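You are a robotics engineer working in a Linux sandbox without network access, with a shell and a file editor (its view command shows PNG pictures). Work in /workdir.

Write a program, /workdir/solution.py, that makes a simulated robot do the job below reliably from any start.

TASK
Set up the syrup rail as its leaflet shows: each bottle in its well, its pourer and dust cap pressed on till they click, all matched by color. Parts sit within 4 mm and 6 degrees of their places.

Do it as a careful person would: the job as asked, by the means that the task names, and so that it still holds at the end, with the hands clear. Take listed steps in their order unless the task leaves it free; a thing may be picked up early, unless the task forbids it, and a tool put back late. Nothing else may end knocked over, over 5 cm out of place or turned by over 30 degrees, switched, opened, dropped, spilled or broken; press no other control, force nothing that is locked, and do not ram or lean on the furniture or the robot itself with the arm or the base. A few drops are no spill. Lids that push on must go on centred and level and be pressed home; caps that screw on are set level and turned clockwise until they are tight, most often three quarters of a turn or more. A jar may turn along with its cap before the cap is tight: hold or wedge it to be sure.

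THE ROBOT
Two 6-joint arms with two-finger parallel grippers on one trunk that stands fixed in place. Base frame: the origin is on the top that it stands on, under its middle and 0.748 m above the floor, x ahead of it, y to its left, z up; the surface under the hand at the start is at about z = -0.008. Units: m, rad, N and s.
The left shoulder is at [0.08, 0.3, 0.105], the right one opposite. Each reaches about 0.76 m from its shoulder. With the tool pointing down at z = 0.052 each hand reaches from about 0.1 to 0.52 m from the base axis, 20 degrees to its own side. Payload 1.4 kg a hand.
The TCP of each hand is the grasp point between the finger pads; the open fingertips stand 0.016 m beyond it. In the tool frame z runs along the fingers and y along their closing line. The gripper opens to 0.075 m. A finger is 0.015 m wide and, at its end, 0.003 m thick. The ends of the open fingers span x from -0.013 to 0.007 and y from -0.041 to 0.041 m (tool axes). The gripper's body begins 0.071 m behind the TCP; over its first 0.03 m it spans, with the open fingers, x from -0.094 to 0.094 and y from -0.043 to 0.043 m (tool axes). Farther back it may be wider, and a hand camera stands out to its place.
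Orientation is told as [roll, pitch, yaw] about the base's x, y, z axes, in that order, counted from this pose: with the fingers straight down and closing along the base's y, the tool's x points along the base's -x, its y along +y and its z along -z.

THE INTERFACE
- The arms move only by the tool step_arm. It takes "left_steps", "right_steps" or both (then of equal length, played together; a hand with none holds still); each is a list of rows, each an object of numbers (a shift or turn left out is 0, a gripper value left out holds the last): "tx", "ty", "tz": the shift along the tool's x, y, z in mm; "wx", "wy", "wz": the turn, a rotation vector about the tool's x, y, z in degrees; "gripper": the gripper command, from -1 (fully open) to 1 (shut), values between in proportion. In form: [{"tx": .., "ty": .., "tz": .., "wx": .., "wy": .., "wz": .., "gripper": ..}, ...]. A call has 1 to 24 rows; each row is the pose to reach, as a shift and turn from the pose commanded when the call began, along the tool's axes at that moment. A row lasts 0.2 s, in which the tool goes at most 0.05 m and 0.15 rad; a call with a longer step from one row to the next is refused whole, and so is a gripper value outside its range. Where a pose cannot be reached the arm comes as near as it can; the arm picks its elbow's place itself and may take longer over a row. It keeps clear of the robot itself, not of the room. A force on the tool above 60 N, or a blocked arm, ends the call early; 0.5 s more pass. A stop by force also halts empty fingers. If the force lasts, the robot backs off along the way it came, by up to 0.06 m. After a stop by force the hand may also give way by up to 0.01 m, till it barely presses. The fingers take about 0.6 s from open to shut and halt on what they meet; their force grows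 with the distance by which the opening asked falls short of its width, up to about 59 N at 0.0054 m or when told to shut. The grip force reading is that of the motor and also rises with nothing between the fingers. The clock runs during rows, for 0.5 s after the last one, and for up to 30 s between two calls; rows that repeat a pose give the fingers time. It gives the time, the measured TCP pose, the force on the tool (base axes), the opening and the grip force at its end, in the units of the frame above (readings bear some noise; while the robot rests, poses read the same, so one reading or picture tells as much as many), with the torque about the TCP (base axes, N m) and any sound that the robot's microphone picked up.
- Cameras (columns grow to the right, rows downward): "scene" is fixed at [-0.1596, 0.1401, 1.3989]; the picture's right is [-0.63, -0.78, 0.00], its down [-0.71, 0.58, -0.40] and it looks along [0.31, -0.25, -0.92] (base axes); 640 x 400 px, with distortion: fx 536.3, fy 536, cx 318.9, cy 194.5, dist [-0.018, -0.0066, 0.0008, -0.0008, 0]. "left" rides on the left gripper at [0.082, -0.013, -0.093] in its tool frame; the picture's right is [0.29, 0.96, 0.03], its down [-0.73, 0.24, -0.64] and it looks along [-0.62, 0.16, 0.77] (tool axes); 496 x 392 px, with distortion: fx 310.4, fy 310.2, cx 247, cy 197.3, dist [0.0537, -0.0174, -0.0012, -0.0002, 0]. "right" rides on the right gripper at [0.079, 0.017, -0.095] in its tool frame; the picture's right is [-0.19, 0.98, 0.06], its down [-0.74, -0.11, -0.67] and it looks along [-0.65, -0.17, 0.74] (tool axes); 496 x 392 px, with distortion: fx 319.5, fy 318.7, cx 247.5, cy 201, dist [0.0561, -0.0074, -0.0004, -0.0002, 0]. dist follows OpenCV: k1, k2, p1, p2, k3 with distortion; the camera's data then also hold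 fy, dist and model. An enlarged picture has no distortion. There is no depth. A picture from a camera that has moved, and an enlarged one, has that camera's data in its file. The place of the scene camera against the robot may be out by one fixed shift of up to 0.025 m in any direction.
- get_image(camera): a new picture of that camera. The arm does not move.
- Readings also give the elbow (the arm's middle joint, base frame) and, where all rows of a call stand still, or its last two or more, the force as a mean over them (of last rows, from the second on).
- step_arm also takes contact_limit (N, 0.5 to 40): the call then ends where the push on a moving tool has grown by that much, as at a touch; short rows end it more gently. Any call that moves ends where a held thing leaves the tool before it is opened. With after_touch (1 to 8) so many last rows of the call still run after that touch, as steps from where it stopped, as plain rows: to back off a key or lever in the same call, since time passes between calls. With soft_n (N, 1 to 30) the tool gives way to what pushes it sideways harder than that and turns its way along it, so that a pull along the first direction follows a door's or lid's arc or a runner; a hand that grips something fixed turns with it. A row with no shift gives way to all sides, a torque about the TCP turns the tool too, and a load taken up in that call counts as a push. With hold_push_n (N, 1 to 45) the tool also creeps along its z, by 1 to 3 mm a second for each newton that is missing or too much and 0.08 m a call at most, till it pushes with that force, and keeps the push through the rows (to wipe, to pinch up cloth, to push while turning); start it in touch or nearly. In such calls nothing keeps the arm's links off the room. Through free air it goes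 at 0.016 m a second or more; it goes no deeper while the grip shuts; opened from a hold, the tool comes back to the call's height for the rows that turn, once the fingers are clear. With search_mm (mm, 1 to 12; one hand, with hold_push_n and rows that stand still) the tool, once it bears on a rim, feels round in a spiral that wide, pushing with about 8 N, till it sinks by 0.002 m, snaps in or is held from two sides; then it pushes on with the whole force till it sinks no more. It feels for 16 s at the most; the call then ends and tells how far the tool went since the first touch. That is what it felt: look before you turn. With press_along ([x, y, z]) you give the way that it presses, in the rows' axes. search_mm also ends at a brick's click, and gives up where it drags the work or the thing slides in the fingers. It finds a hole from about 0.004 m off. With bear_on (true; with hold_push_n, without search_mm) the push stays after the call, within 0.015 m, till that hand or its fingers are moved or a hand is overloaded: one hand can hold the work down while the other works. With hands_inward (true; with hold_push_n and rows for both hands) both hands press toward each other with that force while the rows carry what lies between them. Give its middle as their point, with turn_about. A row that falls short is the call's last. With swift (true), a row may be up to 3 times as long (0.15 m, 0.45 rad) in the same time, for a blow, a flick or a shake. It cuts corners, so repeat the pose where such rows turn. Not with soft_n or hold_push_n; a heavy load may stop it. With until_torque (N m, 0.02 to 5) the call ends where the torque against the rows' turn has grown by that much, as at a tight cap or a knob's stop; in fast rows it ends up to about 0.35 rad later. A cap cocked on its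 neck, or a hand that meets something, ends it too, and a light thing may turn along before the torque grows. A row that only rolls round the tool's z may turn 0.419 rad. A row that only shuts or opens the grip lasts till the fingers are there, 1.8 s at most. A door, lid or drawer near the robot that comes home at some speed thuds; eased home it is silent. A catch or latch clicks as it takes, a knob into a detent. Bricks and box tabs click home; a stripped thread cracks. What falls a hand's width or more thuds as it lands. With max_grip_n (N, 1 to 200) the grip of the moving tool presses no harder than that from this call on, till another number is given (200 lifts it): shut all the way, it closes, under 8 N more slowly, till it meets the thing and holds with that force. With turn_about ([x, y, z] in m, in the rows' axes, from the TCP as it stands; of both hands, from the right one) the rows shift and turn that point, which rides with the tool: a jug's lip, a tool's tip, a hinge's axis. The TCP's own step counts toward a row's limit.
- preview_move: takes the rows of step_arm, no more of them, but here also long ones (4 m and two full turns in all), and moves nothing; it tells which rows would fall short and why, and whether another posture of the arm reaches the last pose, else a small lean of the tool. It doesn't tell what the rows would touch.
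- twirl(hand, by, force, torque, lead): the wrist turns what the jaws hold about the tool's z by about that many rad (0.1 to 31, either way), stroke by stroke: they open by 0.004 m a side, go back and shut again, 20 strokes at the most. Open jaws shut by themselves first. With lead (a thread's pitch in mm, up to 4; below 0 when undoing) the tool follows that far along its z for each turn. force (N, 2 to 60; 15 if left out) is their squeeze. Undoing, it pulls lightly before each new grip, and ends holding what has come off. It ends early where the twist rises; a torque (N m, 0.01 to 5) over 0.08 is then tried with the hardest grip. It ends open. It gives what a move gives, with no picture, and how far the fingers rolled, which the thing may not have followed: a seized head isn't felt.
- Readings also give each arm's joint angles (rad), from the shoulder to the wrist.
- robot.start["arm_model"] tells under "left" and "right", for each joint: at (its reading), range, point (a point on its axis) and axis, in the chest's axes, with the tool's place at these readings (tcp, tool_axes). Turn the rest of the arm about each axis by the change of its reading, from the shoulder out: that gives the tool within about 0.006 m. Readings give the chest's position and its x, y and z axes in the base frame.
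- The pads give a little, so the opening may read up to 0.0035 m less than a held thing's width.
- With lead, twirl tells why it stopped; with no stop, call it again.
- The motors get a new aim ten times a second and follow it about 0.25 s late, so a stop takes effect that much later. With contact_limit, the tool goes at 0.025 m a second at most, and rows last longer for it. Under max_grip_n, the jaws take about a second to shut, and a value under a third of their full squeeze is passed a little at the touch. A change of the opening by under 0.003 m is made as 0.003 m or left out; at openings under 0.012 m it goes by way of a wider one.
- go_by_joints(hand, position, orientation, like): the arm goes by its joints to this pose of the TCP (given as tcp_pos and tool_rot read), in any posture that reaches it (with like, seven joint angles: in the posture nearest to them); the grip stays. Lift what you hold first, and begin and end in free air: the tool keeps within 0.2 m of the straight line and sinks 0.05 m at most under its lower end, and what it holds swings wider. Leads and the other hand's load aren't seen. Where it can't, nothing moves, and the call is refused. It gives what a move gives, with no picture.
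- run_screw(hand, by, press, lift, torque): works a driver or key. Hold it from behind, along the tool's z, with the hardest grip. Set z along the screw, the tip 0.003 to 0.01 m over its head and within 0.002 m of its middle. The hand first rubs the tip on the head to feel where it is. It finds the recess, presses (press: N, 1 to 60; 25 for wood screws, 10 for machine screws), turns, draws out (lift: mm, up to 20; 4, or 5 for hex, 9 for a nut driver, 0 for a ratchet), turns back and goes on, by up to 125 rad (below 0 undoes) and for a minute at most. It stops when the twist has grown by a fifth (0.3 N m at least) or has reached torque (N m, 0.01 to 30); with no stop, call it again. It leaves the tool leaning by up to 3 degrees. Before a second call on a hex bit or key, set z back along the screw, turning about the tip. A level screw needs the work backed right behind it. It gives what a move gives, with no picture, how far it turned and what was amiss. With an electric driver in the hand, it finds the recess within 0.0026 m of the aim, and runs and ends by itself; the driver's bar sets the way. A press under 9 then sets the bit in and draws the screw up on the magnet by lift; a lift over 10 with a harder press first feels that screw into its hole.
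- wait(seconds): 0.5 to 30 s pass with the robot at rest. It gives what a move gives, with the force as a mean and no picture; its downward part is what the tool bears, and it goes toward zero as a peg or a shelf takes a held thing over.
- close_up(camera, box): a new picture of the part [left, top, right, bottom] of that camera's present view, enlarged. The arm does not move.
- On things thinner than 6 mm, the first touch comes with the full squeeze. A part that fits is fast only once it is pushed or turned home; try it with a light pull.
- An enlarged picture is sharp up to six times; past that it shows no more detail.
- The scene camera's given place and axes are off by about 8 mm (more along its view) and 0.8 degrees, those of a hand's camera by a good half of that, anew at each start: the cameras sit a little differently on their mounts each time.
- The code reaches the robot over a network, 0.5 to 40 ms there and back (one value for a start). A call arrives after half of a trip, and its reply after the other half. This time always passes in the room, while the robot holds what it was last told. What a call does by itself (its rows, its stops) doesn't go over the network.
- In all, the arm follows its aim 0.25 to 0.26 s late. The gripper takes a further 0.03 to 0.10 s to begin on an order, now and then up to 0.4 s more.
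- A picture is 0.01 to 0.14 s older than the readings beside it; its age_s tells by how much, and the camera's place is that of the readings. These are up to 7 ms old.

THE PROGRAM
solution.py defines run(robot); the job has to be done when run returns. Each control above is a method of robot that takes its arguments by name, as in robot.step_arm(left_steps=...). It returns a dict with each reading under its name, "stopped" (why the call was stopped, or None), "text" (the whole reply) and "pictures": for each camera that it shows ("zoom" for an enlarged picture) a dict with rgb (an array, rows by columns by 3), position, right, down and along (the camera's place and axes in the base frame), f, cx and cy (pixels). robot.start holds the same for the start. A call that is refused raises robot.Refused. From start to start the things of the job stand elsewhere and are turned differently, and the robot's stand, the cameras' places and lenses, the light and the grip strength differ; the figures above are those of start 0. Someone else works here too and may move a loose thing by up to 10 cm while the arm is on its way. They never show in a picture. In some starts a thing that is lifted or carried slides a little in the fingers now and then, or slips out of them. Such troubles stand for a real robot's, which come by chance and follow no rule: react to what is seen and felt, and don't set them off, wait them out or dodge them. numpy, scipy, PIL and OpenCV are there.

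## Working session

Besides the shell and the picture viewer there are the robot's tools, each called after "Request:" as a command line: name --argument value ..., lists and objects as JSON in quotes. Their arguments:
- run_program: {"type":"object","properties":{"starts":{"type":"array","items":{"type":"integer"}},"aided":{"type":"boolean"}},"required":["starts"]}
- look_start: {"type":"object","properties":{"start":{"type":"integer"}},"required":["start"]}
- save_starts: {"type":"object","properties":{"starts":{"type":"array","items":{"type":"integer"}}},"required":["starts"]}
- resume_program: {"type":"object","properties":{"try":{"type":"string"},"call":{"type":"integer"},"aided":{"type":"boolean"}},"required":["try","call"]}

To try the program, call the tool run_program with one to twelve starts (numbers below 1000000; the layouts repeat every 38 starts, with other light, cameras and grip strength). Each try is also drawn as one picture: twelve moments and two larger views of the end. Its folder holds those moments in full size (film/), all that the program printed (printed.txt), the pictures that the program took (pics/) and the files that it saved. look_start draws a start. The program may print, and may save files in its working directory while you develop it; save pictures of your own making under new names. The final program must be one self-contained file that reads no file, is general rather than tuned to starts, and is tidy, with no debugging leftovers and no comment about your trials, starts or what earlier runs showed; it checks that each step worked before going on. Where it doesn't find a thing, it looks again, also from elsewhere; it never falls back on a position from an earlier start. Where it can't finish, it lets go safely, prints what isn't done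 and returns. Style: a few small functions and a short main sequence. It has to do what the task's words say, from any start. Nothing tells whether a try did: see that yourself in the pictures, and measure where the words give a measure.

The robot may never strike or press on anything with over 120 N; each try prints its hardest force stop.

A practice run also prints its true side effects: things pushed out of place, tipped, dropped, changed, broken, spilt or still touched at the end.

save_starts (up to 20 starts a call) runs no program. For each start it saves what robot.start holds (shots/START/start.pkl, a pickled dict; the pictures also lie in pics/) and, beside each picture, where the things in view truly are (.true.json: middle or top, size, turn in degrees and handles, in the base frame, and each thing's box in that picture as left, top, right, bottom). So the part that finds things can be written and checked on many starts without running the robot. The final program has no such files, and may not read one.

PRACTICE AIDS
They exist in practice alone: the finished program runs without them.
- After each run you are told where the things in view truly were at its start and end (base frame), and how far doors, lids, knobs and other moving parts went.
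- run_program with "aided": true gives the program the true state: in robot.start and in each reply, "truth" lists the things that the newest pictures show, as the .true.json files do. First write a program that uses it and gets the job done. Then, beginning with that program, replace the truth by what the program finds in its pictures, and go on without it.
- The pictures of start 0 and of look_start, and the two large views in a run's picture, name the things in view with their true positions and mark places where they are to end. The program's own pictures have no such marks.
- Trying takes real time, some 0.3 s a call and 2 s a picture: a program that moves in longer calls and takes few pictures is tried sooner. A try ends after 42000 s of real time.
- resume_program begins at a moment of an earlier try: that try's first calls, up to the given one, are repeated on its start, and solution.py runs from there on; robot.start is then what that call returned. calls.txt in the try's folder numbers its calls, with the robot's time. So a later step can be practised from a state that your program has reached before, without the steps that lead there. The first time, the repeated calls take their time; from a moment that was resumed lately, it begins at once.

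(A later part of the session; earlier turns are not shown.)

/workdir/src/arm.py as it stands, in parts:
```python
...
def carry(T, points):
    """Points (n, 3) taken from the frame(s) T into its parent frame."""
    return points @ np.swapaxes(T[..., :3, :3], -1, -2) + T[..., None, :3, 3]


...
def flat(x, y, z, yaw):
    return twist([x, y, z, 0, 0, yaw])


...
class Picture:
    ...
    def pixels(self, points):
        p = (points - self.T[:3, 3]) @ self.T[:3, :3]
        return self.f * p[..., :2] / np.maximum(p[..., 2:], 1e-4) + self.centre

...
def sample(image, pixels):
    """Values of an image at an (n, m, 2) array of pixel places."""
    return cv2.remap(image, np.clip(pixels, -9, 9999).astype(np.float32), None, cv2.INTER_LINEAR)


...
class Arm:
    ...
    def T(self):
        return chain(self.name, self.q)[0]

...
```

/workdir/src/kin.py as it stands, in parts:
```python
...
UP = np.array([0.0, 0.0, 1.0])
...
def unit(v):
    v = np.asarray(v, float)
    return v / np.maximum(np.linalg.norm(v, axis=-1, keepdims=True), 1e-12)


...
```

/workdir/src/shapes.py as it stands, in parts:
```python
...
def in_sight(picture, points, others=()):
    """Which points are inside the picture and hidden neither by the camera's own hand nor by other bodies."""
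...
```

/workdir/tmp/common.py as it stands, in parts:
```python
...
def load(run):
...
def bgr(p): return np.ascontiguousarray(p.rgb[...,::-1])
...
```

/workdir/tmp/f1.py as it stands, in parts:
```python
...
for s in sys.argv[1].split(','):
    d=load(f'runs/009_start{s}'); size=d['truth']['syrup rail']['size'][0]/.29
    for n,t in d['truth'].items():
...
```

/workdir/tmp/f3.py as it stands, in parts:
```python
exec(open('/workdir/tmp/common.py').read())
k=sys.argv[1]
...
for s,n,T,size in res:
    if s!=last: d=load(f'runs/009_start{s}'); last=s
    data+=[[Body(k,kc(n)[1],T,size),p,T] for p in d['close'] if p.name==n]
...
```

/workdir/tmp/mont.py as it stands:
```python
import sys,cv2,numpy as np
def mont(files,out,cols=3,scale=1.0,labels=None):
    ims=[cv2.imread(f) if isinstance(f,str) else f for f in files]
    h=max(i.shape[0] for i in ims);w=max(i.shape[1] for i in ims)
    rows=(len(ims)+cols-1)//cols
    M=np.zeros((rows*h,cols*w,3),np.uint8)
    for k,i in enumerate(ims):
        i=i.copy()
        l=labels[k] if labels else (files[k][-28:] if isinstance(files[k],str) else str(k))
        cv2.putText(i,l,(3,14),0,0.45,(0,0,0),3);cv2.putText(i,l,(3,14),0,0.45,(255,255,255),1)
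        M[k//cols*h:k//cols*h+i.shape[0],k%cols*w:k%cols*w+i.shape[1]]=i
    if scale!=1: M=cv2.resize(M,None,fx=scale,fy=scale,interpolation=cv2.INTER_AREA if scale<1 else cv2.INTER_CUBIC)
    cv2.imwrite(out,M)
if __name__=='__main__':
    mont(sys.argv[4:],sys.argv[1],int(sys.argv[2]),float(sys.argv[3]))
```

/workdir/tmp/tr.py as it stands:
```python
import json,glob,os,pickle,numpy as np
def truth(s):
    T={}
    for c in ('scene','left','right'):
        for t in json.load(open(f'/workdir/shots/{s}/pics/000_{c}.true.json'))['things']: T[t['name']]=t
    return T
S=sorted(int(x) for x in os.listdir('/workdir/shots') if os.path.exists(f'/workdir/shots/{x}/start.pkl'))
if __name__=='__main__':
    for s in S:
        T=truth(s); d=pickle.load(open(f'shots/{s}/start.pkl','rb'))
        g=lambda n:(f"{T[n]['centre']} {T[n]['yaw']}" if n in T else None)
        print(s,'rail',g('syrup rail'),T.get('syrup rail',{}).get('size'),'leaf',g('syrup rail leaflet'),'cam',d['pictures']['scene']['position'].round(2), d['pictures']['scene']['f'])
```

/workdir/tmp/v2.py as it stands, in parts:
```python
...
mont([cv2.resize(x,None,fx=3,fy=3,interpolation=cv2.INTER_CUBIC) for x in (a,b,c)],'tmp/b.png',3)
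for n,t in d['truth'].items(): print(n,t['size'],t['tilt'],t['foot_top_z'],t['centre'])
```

View /workdir/tmp/a.png

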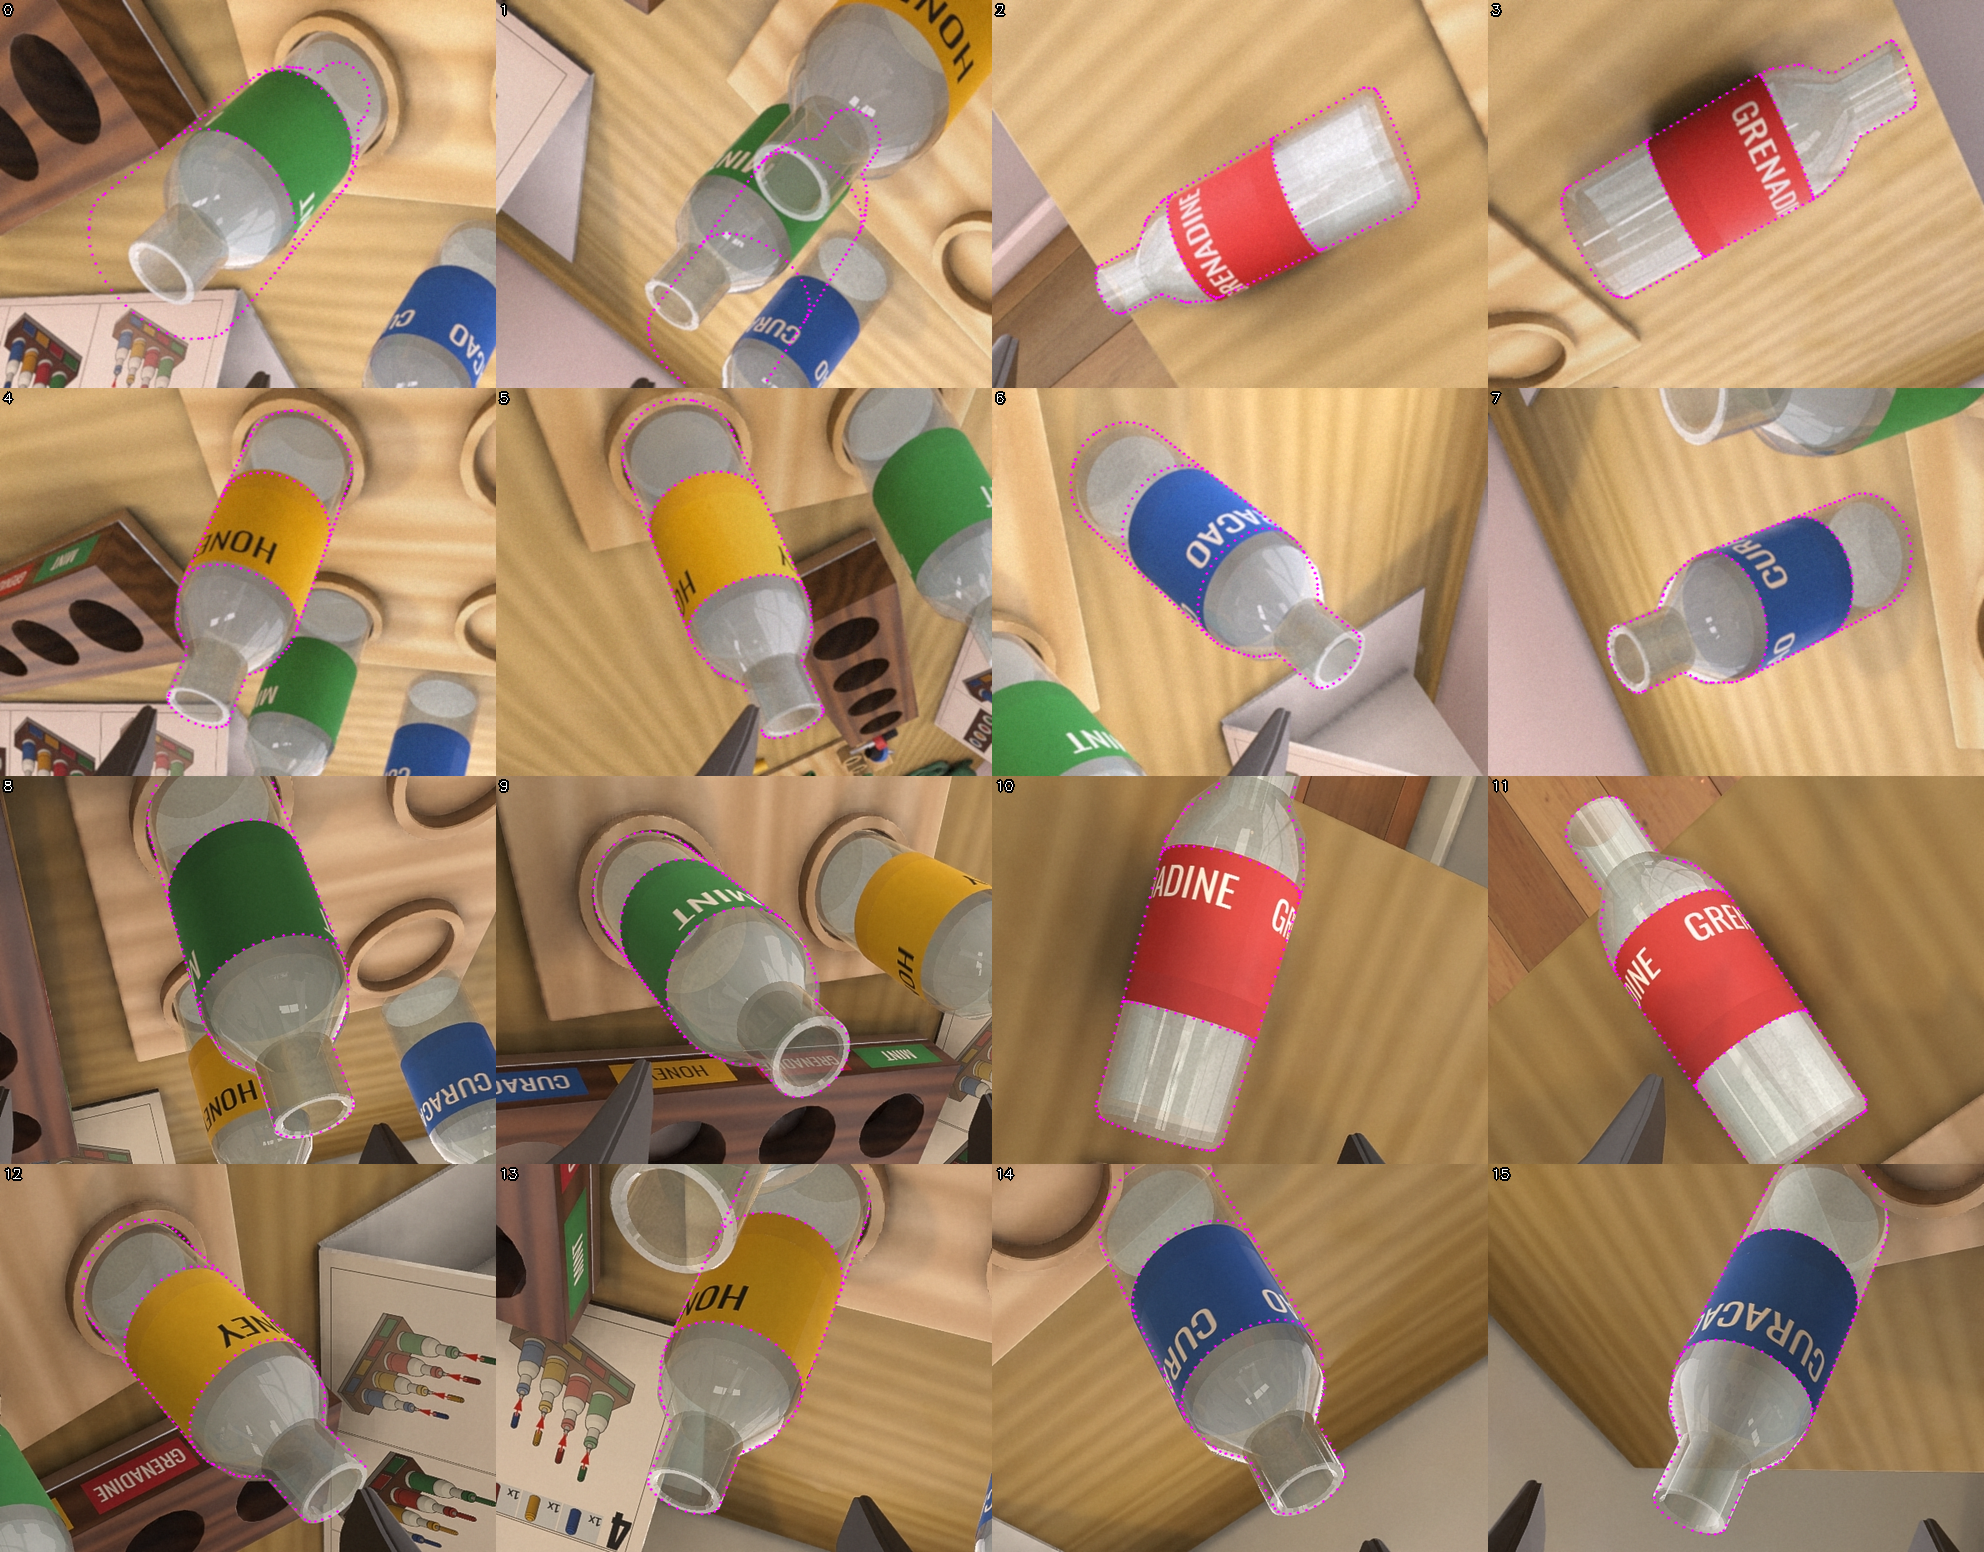

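```bash
cd /workdir && cat > tmp/r1.py <<'EOF'
exec(open('/workdir/tmp/common.py').read())
def rect(p,T,size,z,ur,vr,res=.0005,st=.02,side=False):
    u,v=np.meshgrid(np.arange(*ur,res),np.arange(*vr,res))
    X=np.stack([u,v,z+0*u] if not side else [u,z+0*u,-v],-1)*size
    im=sample(bgr(p),p.pixels(X@T[:3,:3].T+T[:3,3]))
    im=(255*(im/255.)**.7).astype(np.uint8)
    for a in np.arange(np.ceil(ur[0]/st)*st,ur[1],st):
        k=int(round((a-ur[0])/res)); im[::4,min(k,im.shape[1]-1)]=(0,255,0); cv2.putText(im,'%d'%round(a*1000),(k+2,30),0,.35,(255,0,0))
    for a in np.arange(np.ceil(vr[0]/st)*st,vr[1],st):
        k=int(round((a-vr[0])/res)); im[min(k,im.shape[0]-1),::4]=(0,255,0); cv2.putText(im,'%d'%round(a*1000),(2,k-2),0,.35,(255,0,0))
    return im
ims=[]
for s in(17,12,9):
    d=load(f'runs/009_start{s}'); tr=d['truth']; size=tr['syrup rail']['size'][0]/.29
    for n,z,side in(('syrup rail',.045,0),('syrup rail',-.042,1),('pourer board',.028,0)):
        t=tr[n]; T=flat(*t['centre'][:2],t['foot_top_z'][0]-.002,np.radians(t['yaw']))
        pts=carry(T,np.array([[x,y,.03] for x in np.linspace(-.13,.13,7) for y in(-.05,0,.05)]))
        p=max(d['sweep']+d['close']+d['cal'],key=lambda p:in_sight(p,pts).mean()+.7*unit(p.T[:3,3]-T[:3,3])@(UP if not side else -T[:3,1]))
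        ims.append(rect(p,T,size,z,(-.16,.16),(-.12,.12),side=side))
mont(ims,'tmp/a.png',3)
EOF
python3 tmp/r1.py
```

```text
(no output)
```

View /workdir/tmp/a.png

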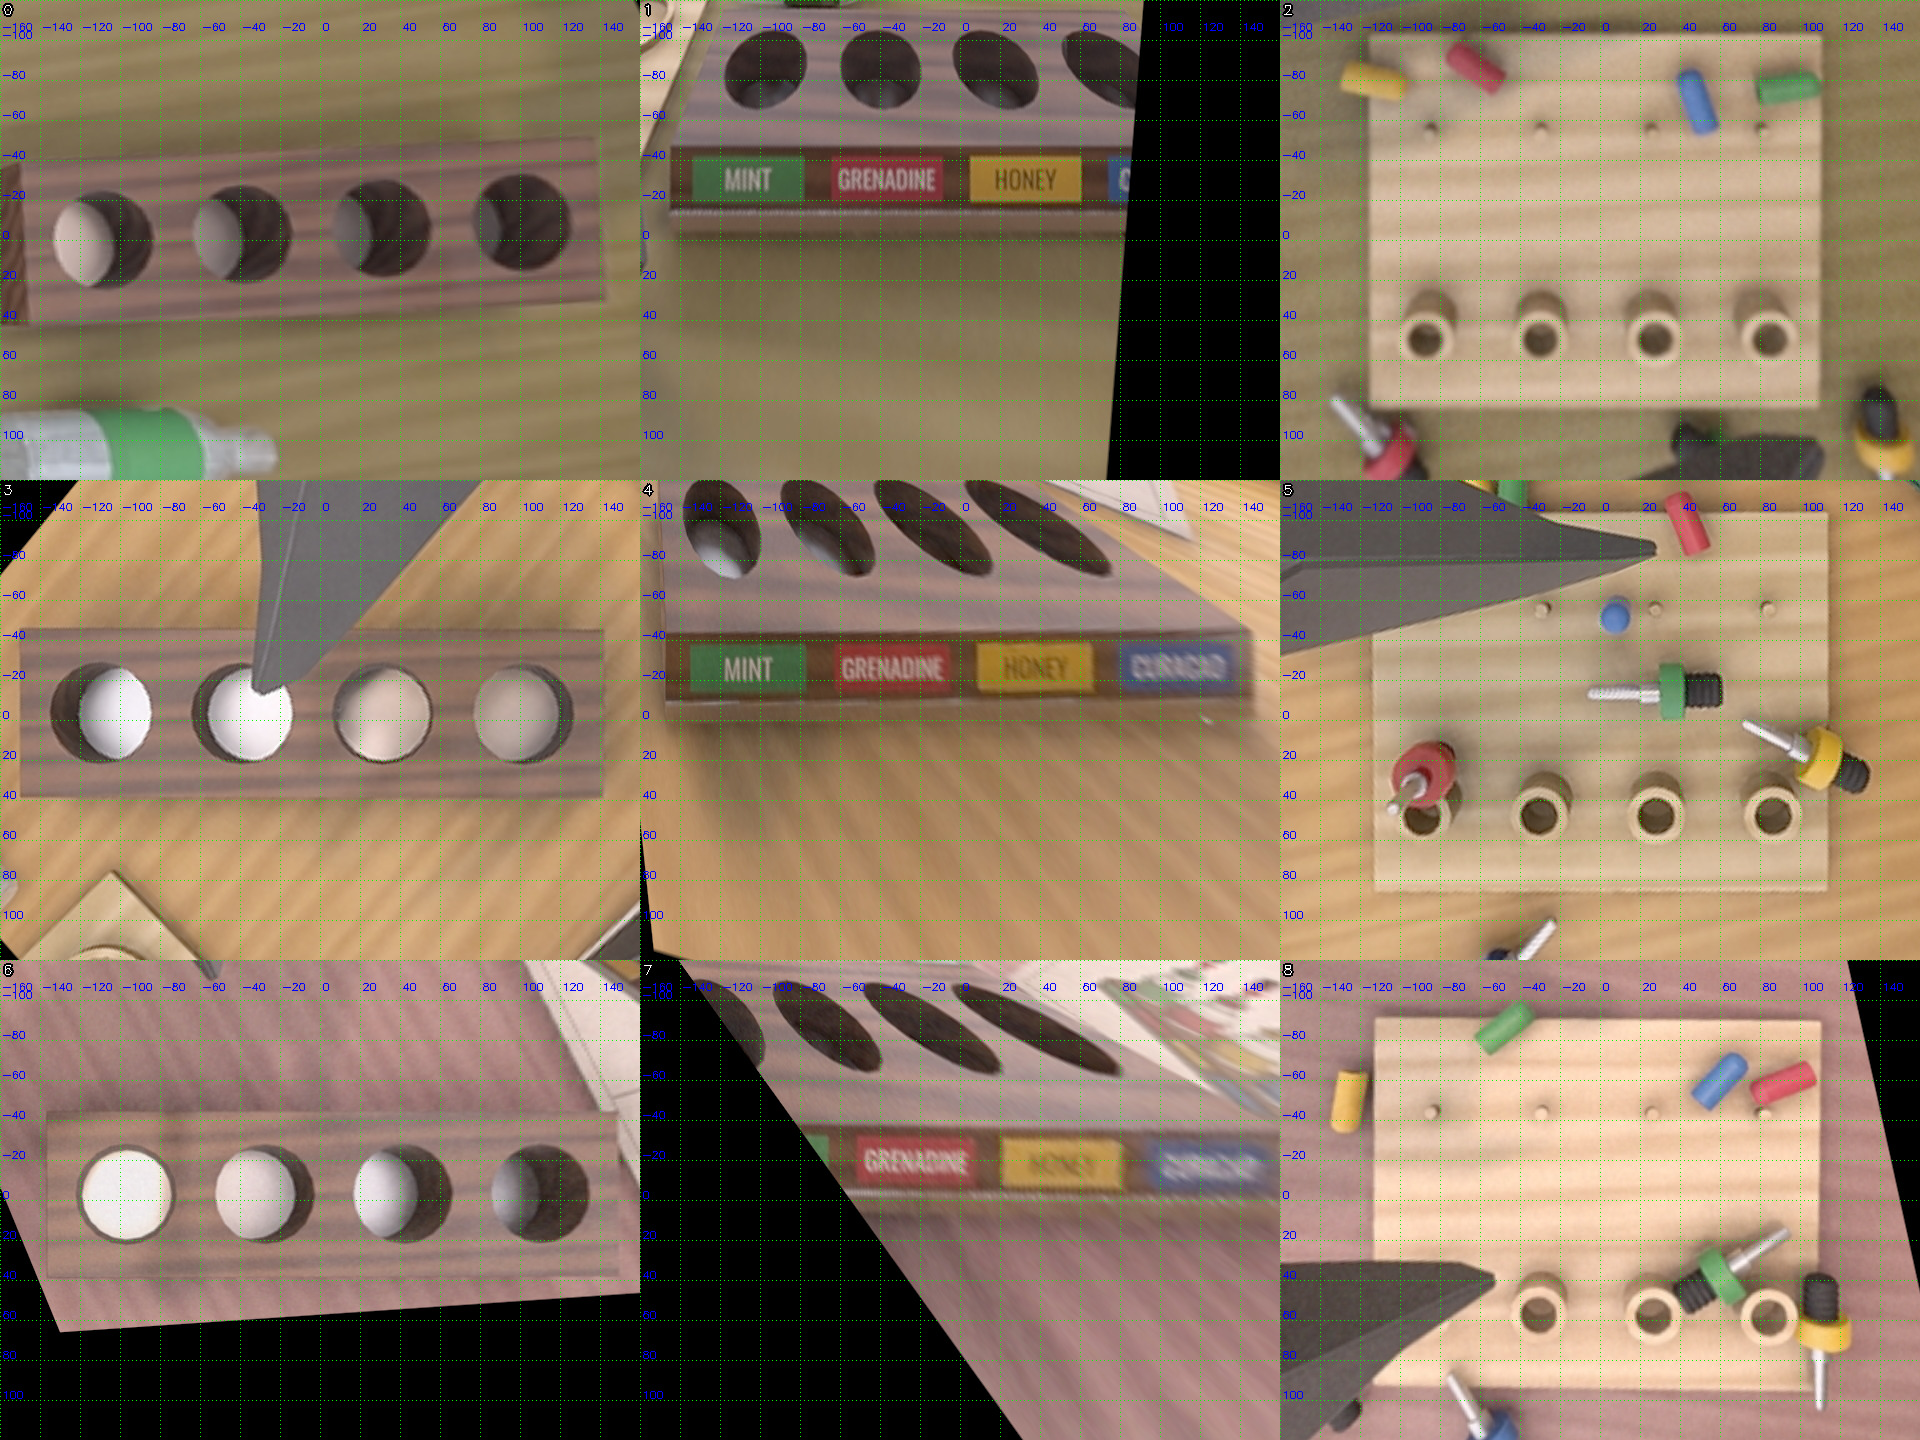

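```bash
cd /workdir && python3 - <<'EOF'
import sys; sys.path.insert(0,'tmp')
from tr import *
B=np.array([[.06,.3],[.06,-.3]])
far=[];near=[];cl=[];miss=0
for s in S:
    T=truth(s)
    parts={n:t for n,t in T.items() if n.split()[-1] in('bottle','pourer','cap')}
    miss+=12-len(parts)
    for n,t in parts.items():
        d=np.linalg.norm(B-t['centre'][:2],axis=1).min()
        far.append((round(d,3),s,n,t['tilt']))
    if 'green t-shirt' in T:
        c=T['green t-shirt']; cl.append((s,round(min(np.linalg.norm(np.array(c['centre'][:2])-t['centre'][:2]) for t in parts.values()),2)))
far.sort()
f=lambda L:'; '.join(f'{a} s{b} {c} {d}' for a,b,c,d in L)
print(f(far[-16:]));print(f(far[:12]));print(len(far),miss)
print([(a,float(b)) for a,b in cl]); print(c)
print({n for s in S for n in truth(s)})
print([(truth(s).get('pourer board',{}).get('yaw'),truth(s).get('syrup bottle board',{}).get('yaw'),truth(s).get('syrup rail',{}).get('yaw')) for s in S])
EOF
```

```text
0.472 s35 mint bottle 0; 0.473 s22 yellow pourer 90; 0.477 s7 red pourer 90; 0.482 s23 red pourer 90; 0.489 s17 yellow pourer 90; 0.495 s17 curacao bottle 89; 0.498 s34 yellow pourer 90; 0.499 s1 green pourer 90; 0.506 s12 curacao bottle 91; 0.51 s24 yellow pourer 90; 0.544 s28 blue pourer 90; 0.551 s15 green pourer 90; 0.552 s9 curacao bottle 91; 0.558 s37 curacao bottle 91; 0.561 s7 curacao bottle 89; 0.591 s13 blue pourer 90
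0.122 s37 yellow dust cap 90; 0.127 s10 grenadine bottle 91; 0.13 s21 grenadine bottle 0; 0.131 s30 yellow dust cap 90; 0.133 s12 yellow dust cap 90; 0.14 s2 curacao bottle 0; 0.14 s5 honey bottle 91; 0.143 s27 green dust cap 90; 0.144 s13 grenadine bottle 91; 0.144 s28 grenadine bottle 0; 0.149 s7 green dust cap 90; 0.149 s27 blue dust cap 90
407 13
[(6, 0.26), (25, 0.3), (33, 0.26)]
{'name': 'green t-shirt', 'centre': [0.52, -0.704, 0.039], 'corners': [[0.38, -0.667, 0.01], [0.51, -0.818, 0.027], [0.661, -0.701, -0.001], [0.522, -0.585, 0.005]], 'top_z': 0.139, 'own_corners': [[0.383, -0.665, -0.001], [0.52, -0.686, -0.001], [0.437, -0.784, 0.0], [0.448, -0.628, -0.001]], 'lies_open': 0.13, 'neck': [0.66, -0.709, 0.007], 'box': [-8, 237, 31, 340]}
{'curacao bottle', 'pourer board', 'syrup rail', 'blue pourer', 'green pourer', 'grenadine bottle', 'blue dust cap', 'syrup bottle board', 'mint bottle', 'red pourer', 'red dust cap', 'yellow dust cap', 'green t-shirt', 'green dust cap', 'syrup rail leaflet', 'yellow pourer', 'honey bottle', 'folded green t-shirt'}
[(-102.0, -105.0, -106.0), (-104.0, -114.0, -45.0), (-84.0, -110.0, -68.0), (-79.0, -100.0, -79.0), (-100.0, -109.0, -95.0), (-78.0, -77.0, 3.0), (-77.0, -84.0, 178.0), (-112.0, -102.0, 20.0), (-96.0, -99.0, -86.0), (-113.0, -85.0, 14.0), (None, -91.0, -87.0), (-102.0, -93.0, -65.0), (-90.0, -97.0, -53.0), (-72.0, -70.0, -179.0), (-112.0, -106.0, 166.0), (-81.0, -83.0, -86.0), (-96.0, -94.0, -89.0), (-90.0, -90.0, -91.0), (-88.0, -77.0, -80.0), (-100.0, -86.0, 99.0), (-68.0, -76.0, -151.0), (None, -92.0, -79.0), (-78.0, -87.0, -82.0), (-78.0, -81.0, -83.0), (-79.0, -88.0, -30.0), (-98.0, -107.0, 105.0), (-93.0, -73.0, -14.0), (-83.0, -75.0, -85.0), (-101.0, -92.0, -92.0), (-61.0, -75.0, -124.0), (-80.0, -87.0, -74.0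), (-104.0, -103.0, -98.0), (-109.0, -106.0, -111.0), (-104.0, -89.0, -95.0), (-103.0, -109.0, -89.0)]
```

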